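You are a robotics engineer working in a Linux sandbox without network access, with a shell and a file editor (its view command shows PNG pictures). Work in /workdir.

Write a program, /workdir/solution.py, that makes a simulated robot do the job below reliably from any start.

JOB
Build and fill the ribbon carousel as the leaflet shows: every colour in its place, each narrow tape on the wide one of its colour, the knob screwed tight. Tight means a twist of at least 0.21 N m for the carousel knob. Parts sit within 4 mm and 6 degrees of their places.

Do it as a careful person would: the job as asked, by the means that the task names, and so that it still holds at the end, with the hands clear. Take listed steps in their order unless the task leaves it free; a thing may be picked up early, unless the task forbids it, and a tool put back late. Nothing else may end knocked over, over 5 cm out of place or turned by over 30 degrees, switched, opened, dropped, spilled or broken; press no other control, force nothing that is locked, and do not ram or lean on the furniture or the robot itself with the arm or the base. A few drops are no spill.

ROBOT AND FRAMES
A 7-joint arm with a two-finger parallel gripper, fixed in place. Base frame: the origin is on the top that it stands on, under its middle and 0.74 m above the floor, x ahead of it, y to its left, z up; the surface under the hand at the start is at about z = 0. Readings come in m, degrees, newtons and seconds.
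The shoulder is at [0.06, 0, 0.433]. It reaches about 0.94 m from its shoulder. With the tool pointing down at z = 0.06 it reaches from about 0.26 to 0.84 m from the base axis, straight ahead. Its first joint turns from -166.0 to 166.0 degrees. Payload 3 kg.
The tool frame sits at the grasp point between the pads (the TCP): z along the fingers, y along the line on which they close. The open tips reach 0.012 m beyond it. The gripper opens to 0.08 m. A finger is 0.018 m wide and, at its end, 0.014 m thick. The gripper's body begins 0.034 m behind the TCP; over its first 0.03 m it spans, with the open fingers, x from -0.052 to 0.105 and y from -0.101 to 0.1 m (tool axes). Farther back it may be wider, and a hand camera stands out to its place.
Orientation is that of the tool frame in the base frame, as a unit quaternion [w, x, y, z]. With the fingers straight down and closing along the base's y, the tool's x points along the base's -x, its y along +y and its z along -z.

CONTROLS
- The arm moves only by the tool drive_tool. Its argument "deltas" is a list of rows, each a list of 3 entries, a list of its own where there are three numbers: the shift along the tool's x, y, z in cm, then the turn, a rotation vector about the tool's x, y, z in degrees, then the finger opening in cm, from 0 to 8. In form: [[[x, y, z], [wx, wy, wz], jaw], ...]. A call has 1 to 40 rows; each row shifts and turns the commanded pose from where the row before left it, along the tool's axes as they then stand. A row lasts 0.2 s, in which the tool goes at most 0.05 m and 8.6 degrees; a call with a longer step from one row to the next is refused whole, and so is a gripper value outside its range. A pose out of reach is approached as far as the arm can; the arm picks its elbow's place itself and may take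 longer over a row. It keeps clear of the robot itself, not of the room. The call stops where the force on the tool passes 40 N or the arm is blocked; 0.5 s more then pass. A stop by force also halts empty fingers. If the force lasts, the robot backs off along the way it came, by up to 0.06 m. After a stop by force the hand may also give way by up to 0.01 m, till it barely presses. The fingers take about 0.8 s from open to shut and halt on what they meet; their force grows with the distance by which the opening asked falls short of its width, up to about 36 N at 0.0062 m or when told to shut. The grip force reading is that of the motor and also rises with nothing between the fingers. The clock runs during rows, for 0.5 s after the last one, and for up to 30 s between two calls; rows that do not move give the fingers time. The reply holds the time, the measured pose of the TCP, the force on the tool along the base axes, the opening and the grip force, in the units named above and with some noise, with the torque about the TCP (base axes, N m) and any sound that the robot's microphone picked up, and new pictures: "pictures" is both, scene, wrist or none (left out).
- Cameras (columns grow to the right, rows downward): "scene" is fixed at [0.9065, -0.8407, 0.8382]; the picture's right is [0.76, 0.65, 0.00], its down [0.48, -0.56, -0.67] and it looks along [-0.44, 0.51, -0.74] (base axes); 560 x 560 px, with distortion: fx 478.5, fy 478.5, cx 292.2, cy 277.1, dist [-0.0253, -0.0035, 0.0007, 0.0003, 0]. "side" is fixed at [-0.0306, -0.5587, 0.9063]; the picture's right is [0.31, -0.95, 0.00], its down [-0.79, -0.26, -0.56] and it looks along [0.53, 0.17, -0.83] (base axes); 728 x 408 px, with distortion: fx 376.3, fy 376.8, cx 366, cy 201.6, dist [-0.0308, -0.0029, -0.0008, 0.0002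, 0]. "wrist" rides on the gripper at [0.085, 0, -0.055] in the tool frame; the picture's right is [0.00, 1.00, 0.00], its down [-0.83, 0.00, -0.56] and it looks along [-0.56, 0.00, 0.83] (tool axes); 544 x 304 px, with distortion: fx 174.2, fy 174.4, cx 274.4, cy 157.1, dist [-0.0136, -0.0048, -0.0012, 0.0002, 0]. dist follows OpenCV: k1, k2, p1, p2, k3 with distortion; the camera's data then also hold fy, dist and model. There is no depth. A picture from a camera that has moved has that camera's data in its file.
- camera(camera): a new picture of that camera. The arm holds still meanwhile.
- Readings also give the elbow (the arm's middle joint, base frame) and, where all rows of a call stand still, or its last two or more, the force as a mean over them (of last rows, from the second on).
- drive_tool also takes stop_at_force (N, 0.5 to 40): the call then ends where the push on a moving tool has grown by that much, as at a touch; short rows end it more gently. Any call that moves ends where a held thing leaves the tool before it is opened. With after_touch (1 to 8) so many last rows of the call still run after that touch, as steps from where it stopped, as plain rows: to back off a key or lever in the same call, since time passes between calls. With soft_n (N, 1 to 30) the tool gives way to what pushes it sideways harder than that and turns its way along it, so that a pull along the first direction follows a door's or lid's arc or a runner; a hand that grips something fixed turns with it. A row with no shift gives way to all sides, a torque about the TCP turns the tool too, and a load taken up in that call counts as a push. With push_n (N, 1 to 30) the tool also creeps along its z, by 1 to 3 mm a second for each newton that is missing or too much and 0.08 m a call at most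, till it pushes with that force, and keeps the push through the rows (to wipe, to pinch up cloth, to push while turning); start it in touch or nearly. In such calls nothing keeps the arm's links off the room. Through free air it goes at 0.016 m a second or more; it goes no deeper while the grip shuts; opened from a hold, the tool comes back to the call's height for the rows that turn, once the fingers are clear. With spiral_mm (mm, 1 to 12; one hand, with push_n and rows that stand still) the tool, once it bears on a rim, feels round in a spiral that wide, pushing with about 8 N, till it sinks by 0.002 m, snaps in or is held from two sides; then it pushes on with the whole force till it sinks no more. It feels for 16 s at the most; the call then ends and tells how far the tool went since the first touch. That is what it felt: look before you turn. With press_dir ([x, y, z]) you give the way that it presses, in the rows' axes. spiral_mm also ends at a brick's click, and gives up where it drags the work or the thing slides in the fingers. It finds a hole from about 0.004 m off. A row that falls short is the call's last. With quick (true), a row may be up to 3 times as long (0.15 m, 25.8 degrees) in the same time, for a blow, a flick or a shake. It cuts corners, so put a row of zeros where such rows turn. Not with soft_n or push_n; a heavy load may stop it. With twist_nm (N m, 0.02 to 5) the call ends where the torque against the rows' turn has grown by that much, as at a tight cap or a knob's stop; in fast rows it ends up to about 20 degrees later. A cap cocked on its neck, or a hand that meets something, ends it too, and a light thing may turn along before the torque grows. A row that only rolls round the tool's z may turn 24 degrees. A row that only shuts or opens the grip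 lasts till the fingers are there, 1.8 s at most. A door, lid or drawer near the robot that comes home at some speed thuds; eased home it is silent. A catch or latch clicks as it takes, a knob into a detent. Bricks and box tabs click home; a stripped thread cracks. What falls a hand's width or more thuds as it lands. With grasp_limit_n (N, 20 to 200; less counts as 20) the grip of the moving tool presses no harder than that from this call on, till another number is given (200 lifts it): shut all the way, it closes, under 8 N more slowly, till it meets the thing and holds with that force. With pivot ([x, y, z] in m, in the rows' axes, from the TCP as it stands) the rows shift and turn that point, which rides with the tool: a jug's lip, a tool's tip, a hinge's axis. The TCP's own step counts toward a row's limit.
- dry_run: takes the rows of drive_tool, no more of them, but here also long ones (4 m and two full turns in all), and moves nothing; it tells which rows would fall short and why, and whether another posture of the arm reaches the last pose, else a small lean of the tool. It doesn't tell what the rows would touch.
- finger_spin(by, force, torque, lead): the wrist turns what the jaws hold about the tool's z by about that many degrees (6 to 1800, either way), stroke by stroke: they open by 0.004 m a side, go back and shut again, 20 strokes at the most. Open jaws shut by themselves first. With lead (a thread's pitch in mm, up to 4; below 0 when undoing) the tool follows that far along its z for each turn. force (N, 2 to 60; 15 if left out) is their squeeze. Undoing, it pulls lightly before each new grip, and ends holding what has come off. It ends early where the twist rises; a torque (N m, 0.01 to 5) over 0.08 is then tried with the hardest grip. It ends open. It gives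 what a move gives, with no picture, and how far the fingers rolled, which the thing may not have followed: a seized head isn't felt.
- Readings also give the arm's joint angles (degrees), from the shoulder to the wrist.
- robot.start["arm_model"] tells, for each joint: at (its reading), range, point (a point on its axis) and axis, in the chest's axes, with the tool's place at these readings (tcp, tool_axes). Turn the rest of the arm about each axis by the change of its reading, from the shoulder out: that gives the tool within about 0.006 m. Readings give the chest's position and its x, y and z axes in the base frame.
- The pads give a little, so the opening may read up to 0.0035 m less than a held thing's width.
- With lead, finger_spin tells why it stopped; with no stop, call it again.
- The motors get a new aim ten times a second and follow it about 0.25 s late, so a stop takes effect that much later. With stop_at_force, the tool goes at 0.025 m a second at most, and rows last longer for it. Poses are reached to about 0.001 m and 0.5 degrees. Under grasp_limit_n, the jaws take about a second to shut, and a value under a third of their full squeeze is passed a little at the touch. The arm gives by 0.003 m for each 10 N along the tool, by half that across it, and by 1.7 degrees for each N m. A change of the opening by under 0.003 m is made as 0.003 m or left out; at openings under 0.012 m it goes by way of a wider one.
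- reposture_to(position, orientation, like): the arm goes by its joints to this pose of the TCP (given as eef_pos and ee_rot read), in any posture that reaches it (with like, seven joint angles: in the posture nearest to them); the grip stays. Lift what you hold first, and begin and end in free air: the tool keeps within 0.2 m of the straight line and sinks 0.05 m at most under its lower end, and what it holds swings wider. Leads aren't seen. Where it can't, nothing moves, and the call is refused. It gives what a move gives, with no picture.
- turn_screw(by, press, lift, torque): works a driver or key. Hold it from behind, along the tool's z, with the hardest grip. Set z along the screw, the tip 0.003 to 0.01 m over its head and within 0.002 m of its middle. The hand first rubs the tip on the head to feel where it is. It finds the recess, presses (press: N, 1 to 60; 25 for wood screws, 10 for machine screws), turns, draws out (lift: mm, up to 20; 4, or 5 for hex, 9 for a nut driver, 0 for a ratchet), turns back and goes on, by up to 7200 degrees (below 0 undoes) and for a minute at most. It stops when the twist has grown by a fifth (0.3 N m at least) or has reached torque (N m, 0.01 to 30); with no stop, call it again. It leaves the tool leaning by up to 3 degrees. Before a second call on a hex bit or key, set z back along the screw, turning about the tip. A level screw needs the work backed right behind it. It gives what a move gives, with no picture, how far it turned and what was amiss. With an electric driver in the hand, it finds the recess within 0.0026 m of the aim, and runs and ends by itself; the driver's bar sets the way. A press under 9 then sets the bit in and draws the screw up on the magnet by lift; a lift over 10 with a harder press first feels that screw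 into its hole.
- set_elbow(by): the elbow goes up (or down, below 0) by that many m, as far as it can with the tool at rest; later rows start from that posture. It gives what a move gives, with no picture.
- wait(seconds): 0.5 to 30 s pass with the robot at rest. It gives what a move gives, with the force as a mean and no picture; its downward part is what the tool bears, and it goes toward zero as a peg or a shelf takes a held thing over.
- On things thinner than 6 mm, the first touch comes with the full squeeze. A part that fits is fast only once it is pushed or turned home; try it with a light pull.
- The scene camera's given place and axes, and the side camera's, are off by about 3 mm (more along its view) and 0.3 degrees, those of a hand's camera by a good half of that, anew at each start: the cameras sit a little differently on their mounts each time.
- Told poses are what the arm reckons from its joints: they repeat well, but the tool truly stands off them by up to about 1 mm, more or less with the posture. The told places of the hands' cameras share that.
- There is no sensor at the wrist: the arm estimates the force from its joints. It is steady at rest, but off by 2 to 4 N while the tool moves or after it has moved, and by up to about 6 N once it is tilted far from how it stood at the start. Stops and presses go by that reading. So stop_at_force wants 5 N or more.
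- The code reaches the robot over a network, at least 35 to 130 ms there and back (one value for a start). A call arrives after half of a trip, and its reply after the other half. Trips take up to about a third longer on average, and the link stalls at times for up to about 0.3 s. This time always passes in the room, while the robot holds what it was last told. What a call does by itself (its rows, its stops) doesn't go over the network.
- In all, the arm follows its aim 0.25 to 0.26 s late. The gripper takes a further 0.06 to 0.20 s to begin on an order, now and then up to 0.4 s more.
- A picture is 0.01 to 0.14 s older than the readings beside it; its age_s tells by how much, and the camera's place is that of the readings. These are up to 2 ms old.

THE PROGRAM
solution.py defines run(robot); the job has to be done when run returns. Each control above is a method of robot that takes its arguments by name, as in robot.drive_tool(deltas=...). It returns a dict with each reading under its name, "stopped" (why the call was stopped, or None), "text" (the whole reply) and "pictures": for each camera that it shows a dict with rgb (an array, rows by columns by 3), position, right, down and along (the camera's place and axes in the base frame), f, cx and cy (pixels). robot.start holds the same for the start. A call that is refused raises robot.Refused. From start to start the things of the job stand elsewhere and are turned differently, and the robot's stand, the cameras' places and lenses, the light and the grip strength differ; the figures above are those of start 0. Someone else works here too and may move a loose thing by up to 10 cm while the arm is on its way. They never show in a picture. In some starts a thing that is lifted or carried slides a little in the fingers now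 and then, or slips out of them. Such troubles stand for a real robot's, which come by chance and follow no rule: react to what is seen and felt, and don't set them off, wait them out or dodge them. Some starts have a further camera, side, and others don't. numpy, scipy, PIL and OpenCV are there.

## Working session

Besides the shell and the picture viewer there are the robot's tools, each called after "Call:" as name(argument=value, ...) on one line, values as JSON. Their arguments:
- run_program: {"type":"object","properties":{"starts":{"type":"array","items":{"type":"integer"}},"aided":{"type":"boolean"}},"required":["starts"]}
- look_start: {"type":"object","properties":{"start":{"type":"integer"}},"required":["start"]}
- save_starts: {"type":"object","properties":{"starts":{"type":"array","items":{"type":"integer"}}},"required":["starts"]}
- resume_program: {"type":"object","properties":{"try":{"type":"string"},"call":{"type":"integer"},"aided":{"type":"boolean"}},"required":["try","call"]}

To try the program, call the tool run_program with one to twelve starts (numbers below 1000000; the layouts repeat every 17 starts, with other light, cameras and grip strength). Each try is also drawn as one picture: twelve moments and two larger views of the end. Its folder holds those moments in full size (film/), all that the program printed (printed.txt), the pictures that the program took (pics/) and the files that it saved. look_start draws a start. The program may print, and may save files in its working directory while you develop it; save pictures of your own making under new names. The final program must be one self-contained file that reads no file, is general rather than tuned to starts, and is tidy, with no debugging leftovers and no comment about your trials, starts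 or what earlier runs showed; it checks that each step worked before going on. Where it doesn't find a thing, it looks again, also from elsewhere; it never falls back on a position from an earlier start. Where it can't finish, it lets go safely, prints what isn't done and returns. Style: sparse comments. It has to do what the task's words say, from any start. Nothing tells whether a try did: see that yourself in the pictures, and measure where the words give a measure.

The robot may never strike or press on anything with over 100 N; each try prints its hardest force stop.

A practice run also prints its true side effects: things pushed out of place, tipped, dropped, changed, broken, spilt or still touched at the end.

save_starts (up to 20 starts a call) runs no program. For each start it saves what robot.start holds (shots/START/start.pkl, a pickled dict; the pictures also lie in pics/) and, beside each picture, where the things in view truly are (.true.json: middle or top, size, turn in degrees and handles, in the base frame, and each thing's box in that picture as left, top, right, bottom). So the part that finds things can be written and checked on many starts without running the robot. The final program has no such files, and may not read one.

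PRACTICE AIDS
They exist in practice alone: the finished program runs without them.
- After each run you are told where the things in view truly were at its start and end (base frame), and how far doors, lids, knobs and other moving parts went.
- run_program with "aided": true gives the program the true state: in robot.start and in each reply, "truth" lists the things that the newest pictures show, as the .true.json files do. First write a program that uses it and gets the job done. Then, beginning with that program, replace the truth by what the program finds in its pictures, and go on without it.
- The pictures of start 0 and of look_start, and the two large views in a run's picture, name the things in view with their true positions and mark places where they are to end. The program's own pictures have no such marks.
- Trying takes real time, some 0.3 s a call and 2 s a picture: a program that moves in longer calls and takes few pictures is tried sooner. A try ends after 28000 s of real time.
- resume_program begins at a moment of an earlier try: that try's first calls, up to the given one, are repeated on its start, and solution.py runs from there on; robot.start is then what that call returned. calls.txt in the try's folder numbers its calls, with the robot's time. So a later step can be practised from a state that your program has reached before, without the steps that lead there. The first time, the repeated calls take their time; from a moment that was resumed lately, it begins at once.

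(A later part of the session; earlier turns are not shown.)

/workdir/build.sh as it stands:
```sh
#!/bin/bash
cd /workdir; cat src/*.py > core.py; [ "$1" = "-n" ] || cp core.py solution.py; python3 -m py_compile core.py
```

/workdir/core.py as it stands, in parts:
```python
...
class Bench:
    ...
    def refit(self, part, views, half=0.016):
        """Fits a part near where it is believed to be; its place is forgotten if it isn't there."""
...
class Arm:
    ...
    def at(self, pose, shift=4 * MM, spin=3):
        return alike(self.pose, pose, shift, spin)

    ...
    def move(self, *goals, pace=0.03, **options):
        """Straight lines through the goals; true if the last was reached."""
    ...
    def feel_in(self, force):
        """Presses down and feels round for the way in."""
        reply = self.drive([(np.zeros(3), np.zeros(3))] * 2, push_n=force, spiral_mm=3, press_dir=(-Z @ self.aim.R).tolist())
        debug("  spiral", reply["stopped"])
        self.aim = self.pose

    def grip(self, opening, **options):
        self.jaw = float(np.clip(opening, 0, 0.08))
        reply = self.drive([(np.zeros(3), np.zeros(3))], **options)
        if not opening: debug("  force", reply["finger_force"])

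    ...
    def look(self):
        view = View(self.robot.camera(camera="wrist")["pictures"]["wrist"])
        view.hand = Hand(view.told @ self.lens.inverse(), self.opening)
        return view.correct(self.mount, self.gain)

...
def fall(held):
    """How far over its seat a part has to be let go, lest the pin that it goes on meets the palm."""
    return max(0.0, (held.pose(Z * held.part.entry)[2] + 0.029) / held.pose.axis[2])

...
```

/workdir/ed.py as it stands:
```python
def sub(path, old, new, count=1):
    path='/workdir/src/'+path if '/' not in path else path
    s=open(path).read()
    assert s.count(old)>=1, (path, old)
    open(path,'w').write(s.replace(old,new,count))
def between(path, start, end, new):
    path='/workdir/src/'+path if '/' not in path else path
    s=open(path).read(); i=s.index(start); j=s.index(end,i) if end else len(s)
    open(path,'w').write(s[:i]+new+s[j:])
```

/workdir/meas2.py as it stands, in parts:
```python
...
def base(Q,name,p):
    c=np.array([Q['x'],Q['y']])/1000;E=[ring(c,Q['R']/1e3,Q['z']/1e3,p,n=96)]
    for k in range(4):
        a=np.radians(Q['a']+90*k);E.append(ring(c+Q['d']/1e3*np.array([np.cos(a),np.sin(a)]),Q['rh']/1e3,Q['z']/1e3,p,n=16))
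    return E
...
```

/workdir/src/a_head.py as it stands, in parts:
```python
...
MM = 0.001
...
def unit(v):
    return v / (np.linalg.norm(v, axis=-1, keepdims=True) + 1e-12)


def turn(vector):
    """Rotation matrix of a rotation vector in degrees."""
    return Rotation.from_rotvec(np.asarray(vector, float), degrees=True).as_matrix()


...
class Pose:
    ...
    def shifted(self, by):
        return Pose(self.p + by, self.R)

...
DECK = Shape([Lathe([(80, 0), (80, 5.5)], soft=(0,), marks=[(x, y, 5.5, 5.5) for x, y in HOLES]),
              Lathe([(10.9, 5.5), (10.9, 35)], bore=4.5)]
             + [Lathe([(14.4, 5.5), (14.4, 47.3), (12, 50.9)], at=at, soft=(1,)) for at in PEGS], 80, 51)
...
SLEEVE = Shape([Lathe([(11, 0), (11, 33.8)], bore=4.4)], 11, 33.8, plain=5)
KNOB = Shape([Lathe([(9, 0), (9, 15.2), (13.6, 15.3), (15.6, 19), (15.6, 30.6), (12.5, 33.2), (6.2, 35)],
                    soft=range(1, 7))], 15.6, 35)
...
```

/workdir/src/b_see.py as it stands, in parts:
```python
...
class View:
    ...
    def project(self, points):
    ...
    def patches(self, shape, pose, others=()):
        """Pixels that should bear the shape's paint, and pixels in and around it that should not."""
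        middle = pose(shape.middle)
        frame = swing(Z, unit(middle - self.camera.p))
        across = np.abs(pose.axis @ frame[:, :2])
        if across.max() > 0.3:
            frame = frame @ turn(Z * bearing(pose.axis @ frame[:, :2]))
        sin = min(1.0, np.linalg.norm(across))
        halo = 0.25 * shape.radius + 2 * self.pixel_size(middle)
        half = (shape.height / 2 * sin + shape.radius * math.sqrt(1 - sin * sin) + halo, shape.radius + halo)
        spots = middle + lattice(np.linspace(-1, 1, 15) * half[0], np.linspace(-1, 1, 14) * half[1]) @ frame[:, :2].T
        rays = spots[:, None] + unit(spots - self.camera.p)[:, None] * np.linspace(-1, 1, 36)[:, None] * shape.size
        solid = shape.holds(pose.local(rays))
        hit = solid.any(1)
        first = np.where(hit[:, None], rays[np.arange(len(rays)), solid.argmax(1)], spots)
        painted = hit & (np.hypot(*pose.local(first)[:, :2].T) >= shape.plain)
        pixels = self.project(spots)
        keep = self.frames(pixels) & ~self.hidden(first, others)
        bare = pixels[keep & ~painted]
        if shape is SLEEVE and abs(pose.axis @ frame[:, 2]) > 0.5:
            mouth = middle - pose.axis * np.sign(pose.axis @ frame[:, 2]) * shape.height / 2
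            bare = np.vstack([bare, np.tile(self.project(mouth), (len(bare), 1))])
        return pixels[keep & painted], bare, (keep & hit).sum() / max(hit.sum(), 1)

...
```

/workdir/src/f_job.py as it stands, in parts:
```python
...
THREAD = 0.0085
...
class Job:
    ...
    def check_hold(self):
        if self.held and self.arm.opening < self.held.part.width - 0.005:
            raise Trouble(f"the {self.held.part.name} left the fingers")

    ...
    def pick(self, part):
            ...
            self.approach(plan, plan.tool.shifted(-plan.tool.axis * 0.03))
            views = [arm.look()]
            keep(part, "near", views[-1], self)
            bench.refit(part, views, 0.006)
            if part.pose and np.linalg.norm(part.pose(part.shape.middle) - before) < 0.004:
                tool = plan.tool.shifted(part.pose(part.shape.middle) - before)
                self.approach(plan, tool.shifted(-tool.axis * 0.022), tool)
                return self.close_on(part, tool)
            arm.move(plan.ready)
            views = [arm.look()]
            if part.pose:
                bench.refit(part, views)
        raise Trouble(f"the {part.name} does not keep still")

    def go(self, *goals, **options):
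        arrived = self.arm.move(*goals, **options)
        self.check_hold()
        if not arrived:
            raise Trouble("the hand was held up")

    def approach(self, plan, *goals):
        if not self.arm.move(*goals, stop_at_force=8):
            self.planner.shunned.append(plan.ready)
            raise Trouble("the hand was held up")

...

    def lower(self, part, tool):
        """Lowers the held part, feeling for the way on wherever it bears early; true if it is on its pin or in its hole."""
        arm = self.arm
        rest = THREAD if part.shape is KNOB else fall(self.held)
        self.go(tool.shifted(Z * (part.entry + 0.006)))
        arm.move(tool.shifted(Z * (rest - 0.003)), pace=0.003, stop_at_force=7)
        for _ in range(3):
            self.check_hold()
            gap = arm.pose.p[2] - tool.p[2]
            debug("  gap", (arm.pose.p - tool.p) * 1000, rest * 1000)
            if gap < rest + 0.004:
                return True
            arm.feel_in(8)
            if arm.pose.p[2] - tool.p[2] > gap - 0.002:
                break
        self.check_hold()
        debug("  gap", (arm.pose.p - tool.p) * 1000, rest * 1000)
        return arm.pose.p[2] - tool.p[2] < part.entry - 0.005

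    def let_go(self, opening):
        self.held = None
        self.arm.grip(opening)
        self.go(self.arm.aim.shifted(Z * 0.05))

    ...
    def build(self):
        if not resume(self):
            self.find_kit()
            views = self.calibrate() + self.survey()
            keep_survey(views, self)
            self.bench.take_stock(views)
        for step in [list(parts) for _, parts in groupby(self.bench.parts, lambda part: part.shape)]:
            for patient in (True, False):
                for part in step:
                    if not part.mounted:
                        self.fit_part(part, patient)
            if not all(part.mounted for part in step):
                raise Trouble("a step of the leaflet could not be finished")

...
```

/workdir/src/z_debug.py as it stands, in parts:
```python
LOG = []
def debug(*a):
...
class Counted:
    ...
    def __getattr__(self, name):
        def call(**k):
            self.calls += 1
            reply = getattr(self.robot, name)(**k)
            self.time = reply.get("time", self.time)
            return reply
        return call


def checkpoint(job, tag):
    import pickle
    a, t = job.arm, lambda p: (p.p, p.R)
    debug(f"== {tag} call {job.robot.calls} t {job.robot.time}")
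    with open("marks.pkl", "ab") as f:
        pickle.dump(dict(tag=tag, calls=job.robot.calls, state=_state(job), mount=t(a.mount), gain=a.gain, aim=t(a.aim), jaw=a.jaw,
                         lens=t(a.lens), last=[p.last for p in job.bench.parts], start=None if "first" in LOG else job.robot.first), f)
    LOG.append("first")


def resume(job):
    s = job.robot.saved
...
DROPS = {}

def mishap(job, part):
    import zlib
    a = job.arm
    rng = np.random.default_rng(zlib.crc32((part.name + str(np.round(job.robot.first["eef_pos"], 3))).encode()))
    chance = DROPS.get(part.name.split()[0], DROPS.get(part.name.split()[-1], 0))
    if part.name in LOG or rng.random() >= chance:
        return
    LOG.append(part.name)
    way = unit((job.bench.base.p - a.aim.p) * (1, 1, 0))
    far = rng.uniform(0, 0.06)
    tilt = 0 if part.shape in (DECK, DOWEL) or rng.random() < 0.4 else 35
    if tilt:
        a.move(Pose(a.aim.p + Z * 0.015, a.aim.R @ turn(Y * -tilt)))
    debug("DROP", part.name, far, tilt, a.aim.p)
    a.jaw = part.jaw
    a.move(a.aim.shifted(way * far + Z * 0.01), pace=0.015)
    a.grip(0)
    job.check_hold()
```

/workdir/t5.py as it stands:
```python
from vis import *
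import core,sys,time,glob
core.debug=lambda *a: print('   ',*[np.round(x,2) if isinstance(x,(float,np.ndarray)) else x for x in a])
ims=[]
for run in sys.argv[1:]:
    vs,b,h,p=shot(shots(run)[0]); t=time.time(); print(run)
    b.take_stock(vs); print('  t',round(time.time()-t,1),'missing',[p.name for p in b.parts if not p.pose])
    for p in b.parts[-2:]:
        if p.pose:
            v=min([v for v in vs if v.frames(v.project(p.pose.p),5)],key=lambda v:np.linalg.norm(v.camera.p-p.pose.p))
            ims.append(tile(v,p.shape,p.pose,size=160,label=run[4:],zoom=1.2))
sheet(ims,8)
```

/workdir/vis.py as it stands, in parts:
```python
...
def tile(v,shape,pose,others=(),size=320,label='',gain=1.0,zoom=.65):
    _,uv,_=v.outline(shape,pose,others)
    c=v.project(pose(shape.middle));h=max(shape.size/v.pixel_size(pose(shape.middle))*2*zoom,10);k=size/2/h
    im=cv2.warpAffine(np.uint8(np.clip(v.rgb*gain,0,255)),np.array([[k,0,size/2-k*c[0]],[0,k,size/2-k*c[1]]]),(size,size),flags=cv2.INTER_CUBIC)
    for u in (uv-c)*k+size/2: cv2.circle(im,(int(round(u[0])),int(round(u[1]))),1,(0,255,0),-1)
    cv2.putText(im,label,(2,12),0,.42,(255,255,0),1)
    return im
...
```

```bash
cd /workdir && python3 - <<'E'
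from ed import *
sub('b_see.py','''        if shape is SLEEVE and abs(pose.axis @ frame[:, 2]) > 0.5:
            mouth = middle - pose.axis * np.sign(pose.axis @ frame[:, 2]) * shape.height / 2
            bare = np.vstack([bare, np.tile(self.project(mouth), (len(bare), 1))])
''','''        if shape is SLEEVE:
            # Only its lit top looks white; its dark mouth tells it from the white table.
            painted &= first[:, 2] > first[hit, 2].max(initial=0) - 0.007
            if abs(pose.axis @ frame[:, 2]) > 0.5:
                mouth = middle - pose.axis * np.sign(pose.axis @ frame[:, 2]) * shape.height / 2
                bare = np.vstack([bare, np.tile(self.project(mouth), (len(bare), 1))])
''')
sub('f_job.py','''        if not self.arm.move(*goals, stop_at_force=8):
''','''        if not (self.arm.move(*goals, stop_at_force=8) or self.arm.at(goals[-1], 2.5 * MM)):
''')
sub('f_job.py','''            arm.move(plan.ready)
            views = [arm.look()]
            if part.pose:
                bench.refit(part, views)
''','''            arm.move(plan.ready)
            views = [arm.look()]
            if part.pose:
                bench.refit(part, views)
            else:
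                self.planner.shunned.append(plan.ready)
''')
between('f_job.py','    def lower(self, part, tool):','    def let_go(','''    def lower(self, part, tool):
        """Lowers the held part, feeling for the way on wherever it bears early; true if it is on its pin or in its hole."""
        arm = self.arm
        rest = THREAD if part.shape is KNOB else fall(self.held)
        self.go(tool.shifted(Z * (part.entry + 0.006)))
        for _ in range(3):
            arm.move(arm.aim.shifted(Z * (tool.p[2] + rest - 0.003 - arm.aim.p[2])), pace=0.003, stop_at_force=7)
            self.check_hold()
            gap = arm.pose.p[2] - tool.p[2]
            debug("  gap", (arm.pose.p - tool.p) * 1000, rest * 1000)
            if gap > rest + 0.004:
                arm.feel_in(5 if part.shape is DECK else 8)
                self.check_hold()
            if not rest + 0.004 < arm.pose.p[2] - tool.p[2] < gap - 0.002:
                break
        debug("  gap", (arm.pose.p - tool.p) * 1000, rest * 1000)
        return arm.pose.p[2] - tool.p[2] < part.entry - 0.005

''')
between('z_debug.py','def mishap(job, part):',None,'''def mishap(job, part):
    import zlib
    a = job.arm
    rng = np.random.default_rng(zlib.crc32((part.name + str(SALT) + str(np.round(job.robot.first["eef_pos"], 3))).encode()))
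    chance = DROPS.get(part.name.split()[0], DROPS.get(part.name.split()[-1], 0))
    if part.name in LOG or rng.random() >= chance:
        return
    LOG.append(part.name)
    way = (job.bench.base.p - a.aim.p) * (1, 1, 0)
    far = max(0.0, min(rng.uniform(-0.05, 0.16), np.linalg.norm(way) - 0.05 - (0.2 if part.shape is DECK else 0)))
    up = min(far, 0.06)
    tilt = 0 if part.shape is DECK or rng.random() < 0.6 else 25
    a.move(Pose(a.aim.p + Z * (up + 0.015 * (tilt > 0)), a.aim.R @ turn(Y * -tilt)))
    a.move(a.aim.shifted(unit(way) * far * 0.7))
    debug("DROP", part.name, far, tilt, a.aim.p)
    a.jaw = part.jaw
    a.move(a.aim.shifted(unit(way) * far * 0.3 + Z * 0.003), pace=0.012)
    a.grip(0)
    job.check_hold()


SALT = 0
STOP_AFTER = None
''')
sub('z_debug.py','''    LOG.append("first")
''','''    LOG.append("first")
    if STOP_AFTER and tag.startswith(STOP_AFTER):
        raise SystemExit
''')
sub('z_debug.py','''            self.time = reply.get("time", self.time)
''','''            self.time = reply.get("time", self.time)
            if "passed its limit" in (reply.get("stopped") or ""):
                debug("FORCE40", name, self.calls, {x: y for x, y in k.items() if x != "deltas"})
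''')
E
./build.sh; python3 t5.py 021_start10 021_start6 021_start8 021_start11 021_start12 019_start0 019_start4 019_start9 014_start2 014_start5 014_start7 014_start14 2>&1 | grep -v "tape\|spool"
```

```text
021_start10
      rack 0.61 None
  t 18.2 missing []
021_start6
      rack 0.57 None
  t 19.6 missing []
021_start8
    stock deck [0.59 0.18 0.01] 0.59
      rack 0.51 None
    stock knob [0.58 0.33 0.22] 0.58
  t 21.2 missing []
021_start11
      rack 0.59 None
  t 21.6 missing []
021_start12
      rack 0.65 None
  t 19.6 missing []
019_start0
      rack 0.63 None
    stock sleeve [0.56 0.4  0.31] 0.56
  t 20.6 missing []
019_start4
      rack 0.56 None
    stock sleeve [0.55 0.2  0.17] 0.55
  t 17.5 missing []
019_start9
      rack 0.46 None
  t 17.8 missing []
014_start2
    stock deck [0.58 0.18 0.07] 0.58
      rack 0.46 None
    stock sleeve [0.43 0.22 0.21] 0.43
    stock knob [0.57 0.23 0.22] 0.57
  t 17.7 missing []
014_start5
      rack 0.64 None
  t 17.4 missing []
014_start7
    stock deck [0.58 0.22 0.13] 0.58
      rack 0.53 None
    stock sleeve [0.51 0.36 0.32] 0.51
    stock knob [0.59 0.29 0.22] 0.59
  t 19.1 missing []
014_start14
      rack 0.57 None
  t 18.4 missing []
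```

View /workdir/view/b.png

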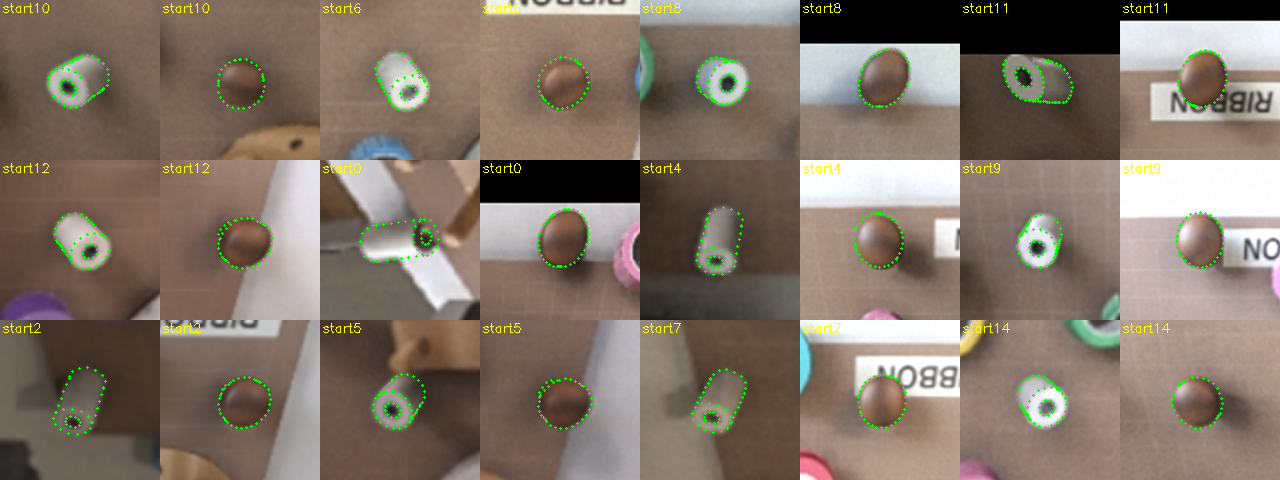

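```bash
cd /workdir && python3 - <<'E'
from ed import *
sub('z_debug.py','''    if STOP_AFTER and tag.startswith(STOP_AFTER):
        raise SystemExit
''','')
sub('f_job.py','''            for patient in (True, False):
''','''            if step[0].name == STOP_AFTER: return debug("halt")
            for patient in (True, False):
''')
E
cat > stress.sh <<'E'
#!/bin/bash
# stress.sh 'DROPS dict' 'STOP_AFTER' SALT : practice build with forced drops
cd /workdir; ./build.sh; printf '\nDROPS = %s\nSTOP_AFTER = %s\nSALT = %s\n' "$1" "${2:-None}" "${3:-0}" >> solution.py
E
chmod +x stress.sh; ./stress.sh '{"dowel":0.55}' '"teal spool"' 0; tail -4 solution.py
```

```text
DROPS = {"dowel":0.55}
STOP_AFTER = "teal spool"
SALT = 0
```

Call:
run_program(starts=[13,16,1,3])

```text
start 13: the program ran to its end; ended at 400 s after 240 calls; force stops 0; side effects: none; picture: runs/022_start13/film.png
truly, at the start (base frame, m): spool dowel middle [0.442, -0.428, 0.038], turned 0.0 degrees; ribbon spool middle [0.36, -0.218, 0.022], turned 0.0 degrees; spool dowel middle [0.487, -0.428, 0.038], turned 0.0 degrees; ribbon spool middle [0.67, -0.503, 0.02], turned -104.0 degrees; spool dowel middle [0.532, -0.428, 0.038], turned 0.0 degrees; ribbon spool middle [0.774, -0.322, 0.022], turned 23.0 degrees; spool dowel middle [0.577, -0.428, 0.038], turned 0.0 degrees; ribbon spool middle [0.482, -0.504, 0.019], turned -1.0 degrees; carousel deck middle [0.22, -0.253, 0.035], turned 0.0 degrees; wide washi tape roll middle [0.686, -0.309, 0.022], turned -30.0 degrees; narrow washi tape roll middle [0.381, -0.501, 0.014], turned -60.0 degrees; wide washi tape roll middle [0.274, -0.487, 0.022], turned -67.0 degrees; narrow washi tape roll middle [0.748, -0.233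, 0.017], turned -91.0 degrees; wide washi tape roll middle [0.854, -0.285, 0.022], turned 83.0 degrees; narrow washi tape roll middle [0.676, -0.411, 0.017], turned 48.0 degrees; wide washi tape roll middle [0.359, -0.324, 0.022], turned 120.0 degrees
truly, at the end (base frame, m): spool dowel middle [0.572, -0.27, 0.044], turned 42.0 degrees; ribbon spool middle [0.36, -0.217, 0.022], turned 0.0 degrees; spool dowel middle [0.472, -0.426, 0.03], turned -70.0 degrees; ribbon spool middle [0.366, -0.413, 0.022], turned -130.0 degrees; spool dowel middle [0.448, -0.271, 0.044], turned 12.0 degrees; ribbon spool middle [0.774, -0.322, 0.022], turned 23.0 degrees; spool dowel middle [0.51, -0.333, 0.044], turned -98.0 degrees; ribbon spool middle [0.29, -0.393, 0.022], turned -16.0 degrees; carousel deck middle [0.22, -0.251, 0.035], turned 0.0 degrees; wide washi tape roll middle [0.686, -0.308, 0.022], turned -30.0 degrees; narrow washi tape roll middle [0.38, -0.5, 0.014], turned -60.0 degrees; wide washi tape roll middle [0.273, -0.485, 0.022], turned -67.0 degrees; narrow washi tape roll middle [0.748, -0.232, 0.017], turned -91.0 degrees; wide washi tape roll middle [0.854, -0.285, 0.022], turned 83.0 degrees; narrow washi tape roll middle [0.663, -0.228, 0.017], turned 58.0 degrees; wide washi tape roll middle [0.359, -0.323, 0.022], turned 120.0 degrees
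dowel 1: the dowel 1 does not keep still; trying again
dowel 2: the dowel 2 left the fingers; trying again
dowel 3: the dowel 3 left the fingers; trying again
dowel 4: the arm did not get through; trying again
Stopped: a step of the leaflet could not be finished.
Not done: dowel 2, teal spool, orange spool, purple spool, red spool, deck, wide green tape, wide yellow tape, wide blue tape, wide pink tape, narrow green tape, narrow yellow tape, narrow blue tape, narrow pink tape, sleeve, knob.

start 16: the program ran to its end; ended at 501 s after 270 calls; force stops 0; side effects: none; picture: runs/022_start16/film.png
truly, at the start (base frame, m): spool dowel middle [0.428, 0.343, 0.038], turned 90.0 degrees; ribbon spool middle [0.218, 0.26, 0.022], turned 90.0 degrees; spool dowel middle [0.428, 0.388, 0.038], turned 90.0 degrees; ribbon spool middle [0.484, 0.467, 0.022], turned 174.0 degrees; spool dowel middle [0.428, 0.433, 0.038], turned 90.0 degrees; ribbon spool middle [0.483, 0.589, 0.022], turned 105.0 degrees; spool dowel middle [0.428, 0.478, 0.038], turned 90.0 degrees; ribbon spool middle [0.296, 0.255, 0.022], turned -32.0 degrees; carousel deck middle [0.253, 0.12, 0.035], turned 90.0 degrees; wide washi tape roll middle [0.452, 0.727, 0.022], turned 88.0 degrees; narrow washi tape roll middle [0.504, 0.26, 0.014], turned 169.0 degrees; wide washi tape roll middle [0.405, 0.033, 0.022], turned 125.0 degrees; narrow washi tape roll middle [0.156, 0.758, 0.015], turned -85.0 degrees; wide washi tape roll middle [0.325, 0.673, 0.022], turned -150.0 degrees; narrow washi tape roll middle [0.217, 0.624, 0.017], turned 17.0 degrees; wide washi tape roll middle [0.313, 0.797, 0.02], turned -16.0 degrees
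truly, at the end (base frame, m): spool dowel middle [0.21, 0.389, 0.036], turned -9.0 degrees; ribbon spool middle [0.218, 0.26, 0.022], turned 90.0 degrees; spool dowel middle [0.428, 0.387, 0.038], turned 93.0 degrees; ribbon spool middle [0.391, 0.237, 0.022], turned 24.0 degrees; spool dowel middle [0.273, 0.348, 0.044], turned -176.0 degrees; ribbon spool middle [0.431, 0.588, 0.022], turned -85.0 degrees; spool dowel middle [0.319, 0.449, 0.036], turned 81.0 degrees; ribbon spool middle [0.296, 0.255, 0.022], turned -32.0 degrees; carousel deck middle [0.253, 0.12, 0.035], turned 90.0 degrees; wide washi tape roll middle [0.452, 0.727, 0.022], turned 88.0 degrees; narrow washi tape roll middle [0.471, 0.085, 0.017], turned -93.0 degrees; wide washi tape roll middle [0.405, 0.033, 0.022], turned 125.0 degrees; narrow washi tape roll middle [0.156, 0.758, 0.015], turned -85.0 degrees; wide washi tape roll middle [0.325, 0.673, 0.022], turned -150.0 degrees; narrow washi tape roll middle [0.217, 0.624, 0.017], turned 17.0 degrees; wide washi tape roll middle [0.313, 0.797, 0.02], turned -15.0 degrees
dowel 1: the dowel 1 left the fingers; trying again
dowel 2: the dowel 2 left the fingers; trying again
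dowel 4: the dowel 4 left the fingers; trying again
Stopped: a step of the leaflet could not be finished.
Not done: dowel 1, dowel 2, dowel 4, teal spool, orange spool, purple spool, red spool, deck, wide green tape, wide yellow tape, wide blue tape, wide pink tape, narrow green tape, narrow yellow tape, narrow blue tape, narrow pink tape, sleeve, knob.

start 1: the program ran to its end; ended at 429 s after 272 calls; force stops 0; side effects: none; picture: runs/022_start1/film.png
truly, at the start (base frame, m): spool dowel middle [0.428, -0.458, 0.038], turned 90.0 degrees; ribbon spool middle [0.218, -0.54, 0.022], turned 90.0 degrees; spool dowel middle [0.428, -0.413, 0.038], turned 90.0 degrees; ribbon spool middle [0.308, -0.24, 0.022], turned 90.0 degrees; spool dowel middle [0.428, -0.368, 0.038], turned 90.0 degrees; ribbon spool middle [0.228, -0.213, 0.022], turned -37.0 degrees; spool dowel middle [0.428, -0.323, 0.038], turned 90.0 degrees; ribbon spool middle [0.507, -0.506, 0.019], turned -66.0 degrees; carousel deck middle [0.253, -0.68, 0.035], turned 90.0 degrees; wide washi tape roll middle [0.483, -0.181, 0.022], turned -120.0 degrees; narrow washi tape roll middle [0.485, -0.386, 0.017], turned 142.0 degrees; wide washi tape roll middle [0.383, -0.566, 0.022], turned 175.0 degrees; narrow washi tape roll middle [0.374, -0.04, 0.017], turned -162.0 degrees; wide washi tape roll middle [0.479, -0.088, 0.022], turned 151.0 degrees; narrow washi tape roll middle [0.337, -0.167, 0.017], turned 131.0 degrees; wide washi tape roll middle [0.429, -0.262, 0.022], turned -113.0 degrees
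truly, at the end (base frame, m): spool dowel middle [0.273, -0.328, 0.044], turned 101.0 degrees; ribbon spool middle [0.218, -0.54, 0.022], turned 90.0 degrees; spool dowel middle [0.335, -0.39, 0.044], turned 79.0 degrees; ribbon spool middle [0.308, -0.24, 0.022], turned 90.0 degrees; spool dowel middle [0.456, -0.363, 0.014], turned 156.0 degrees; ribbon spool middle [0.228, -0.213, 0.022], turned -37.0 degrees; spool dowel middle [0.401, -0.334, 0.038], turned 94.0 degrees; ribbon spool middle [0.507, -0.506, 0.019], turned -66.0 degrees; carousel deck middle [0.253, -0.68, 0.035], turned 90.0 degrees; wide washi tape roll middle [0.483, -0.181, 0.022], turned -120.0 degrees; narrow washi tape roll middle [0.431, -0.519, 0.017], turned 159.0 degrees; wide washi tape roll middle [0.383, -0.566, 0.022], turned 175.0 degrees; narrow washi tape roll middle [0.374, -0.04, 0.017], turned -162.0 degrees; wide washi tape roll middle [0.479, -0.088, 0.022], turned 151.0 degrees; narrow washi tape roll middle [0.337, -0.167, 0.017], turned 131.0 degrees; wide washi tape roll middle [0.419, -0.249, 0.022], turned -114.0 degrees
dowel 1: the dowel 1 left the fingers; trying again
dowel 2: the dowel 2 left the fingers; trying again
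dowel 3: the dowel 3 left the fingers; trying again
dowel 4: the dowel 4 left the fingers; trying again
dowel 3: the wide green tape left the fingers; trying again
Stopped: a step of the leaflet could not be finished.
Not done: dowel 2, dowel 3, teal spool, orange spool, purple spool, red spool, deck, wide green tape, wide yellow tape, wide blue tape, wide pink tape, narrow green tape, narrow yellow tape, narrow blue tape, narrow pink tape, sleeve, knob.

start 3: the program ran to its end; ended at 378 s after 227 calls; force stops 0; side effects: none; picture: runs/022_start3/film.png
truly, at the start (base frame, m): spool dowel middle [0.545, -0.06, 0.038], turned 45.0 degrees; ribbon spool middle [0.355, -0.007, 0.022], turned -144.0 degrees; spool dowel middle [0.577, -0.029, 0.038], turned 45.0 degrees; ribbon spool middle [0.781, 0.089, 0.022], turned 113.0 degrees; spool dowel middle [0.608, 0.003, 0.038], turned 45.0 degrees; ribbon spool middle [0.579, 0.197, 0.022], turned -124.0 degrees; spool dowel middle [0.64, 0.035, 0.038], turned 45.0 degrees; ribbon spool middle [0.68, 0.0, 0.022], turned -162.0 degrees; carousel deck middle [0.264, -0.094, 0.035], turned 45.0 degrees; wide washi tape roll middle [0.706, 0.294, 0.022], turned -4.0 degrees; narrow washi tape roll middle [0.496, -0.165, 0.017], turned -89.0 degrees; wide washi tape roll middle [0.442, -0.108, 0.022], turned 71.0 degrees; narrow washi tape roll middle [0.65, 0.435, 0.014], turned 122.0 degrees; wide washi tape roll middle [0.559, 0.284, 0.022], turned -66.0 degrees; narrow washi tape roll middle [0.737, 0.202, 0.017], turned -93.0 degrees; wide washi tape roll middle [0.567, -0.122, 0.022], turned -61.0 degrees
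truly, at the end (base frame, m): spool dowel middle [0.527, 0.141, 0.044], turned 1.0 degrees; ribbon spool middle [0.355, -0.007, 0.022], turned -144.0 degrees; spool dowel middle [0.527, 0.053, 0.044], turned 163.0 degrees; ribbon spool middle [0.781, 0.089, 0.022], turned 113.0 degrees; spool dowel middle [0.439, 0.053, 0.044], turned 140.0 degrees; ribbon spool middle [0.579, 0.197, 0.022], turned -124.0 degrees; spool dowel middle [0.439, 0.141, 0.044], turned 130.0 degrees; ribbon spool middle [0.662, 0.134, 0.022], turned 172.0 degrees; carousel deck middle [0.264, -0.094, 0.035], turned 45.0 degrees; wide washi tape roll middle [0.706, 0.294, 0.022], turned -4.0 degrees; narrow washi tape roll middle [0.496, -0.165, 0.017], turned -89.0 degrees; wide washi tape roll middle [0.447, -0.075, 0.022], turned -165.0 degrees; narrow washi tape roll middle [0.65, 0.435, 0.013], turned 122.0 degrees; wide washi tape roll middle [0.559, 0.284, 0.022], turned -66.0 degrees; narrow washi tape roll middle [0.737, 0.202, 0.017], turned -93.0 degrees; wide washi tape roll middle [0.417, -0.188, 0.022], turned 64.0 degrees
dowel 1: the dowel 1 left the fingers; trying again
dowel 2: the dowel 2 left the fingers; trying again
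dowel 4: the dowel 4 left the fingers; trying again
Not done: teal spool, orange spool, purple spool, red spool, deck, wide green tape, wide yellow tape, wide blue tape, wide pink tape, narrow green tape, narrow yellow tape, narrow blue tape, narrow pink tape, sleeve, knob.
```

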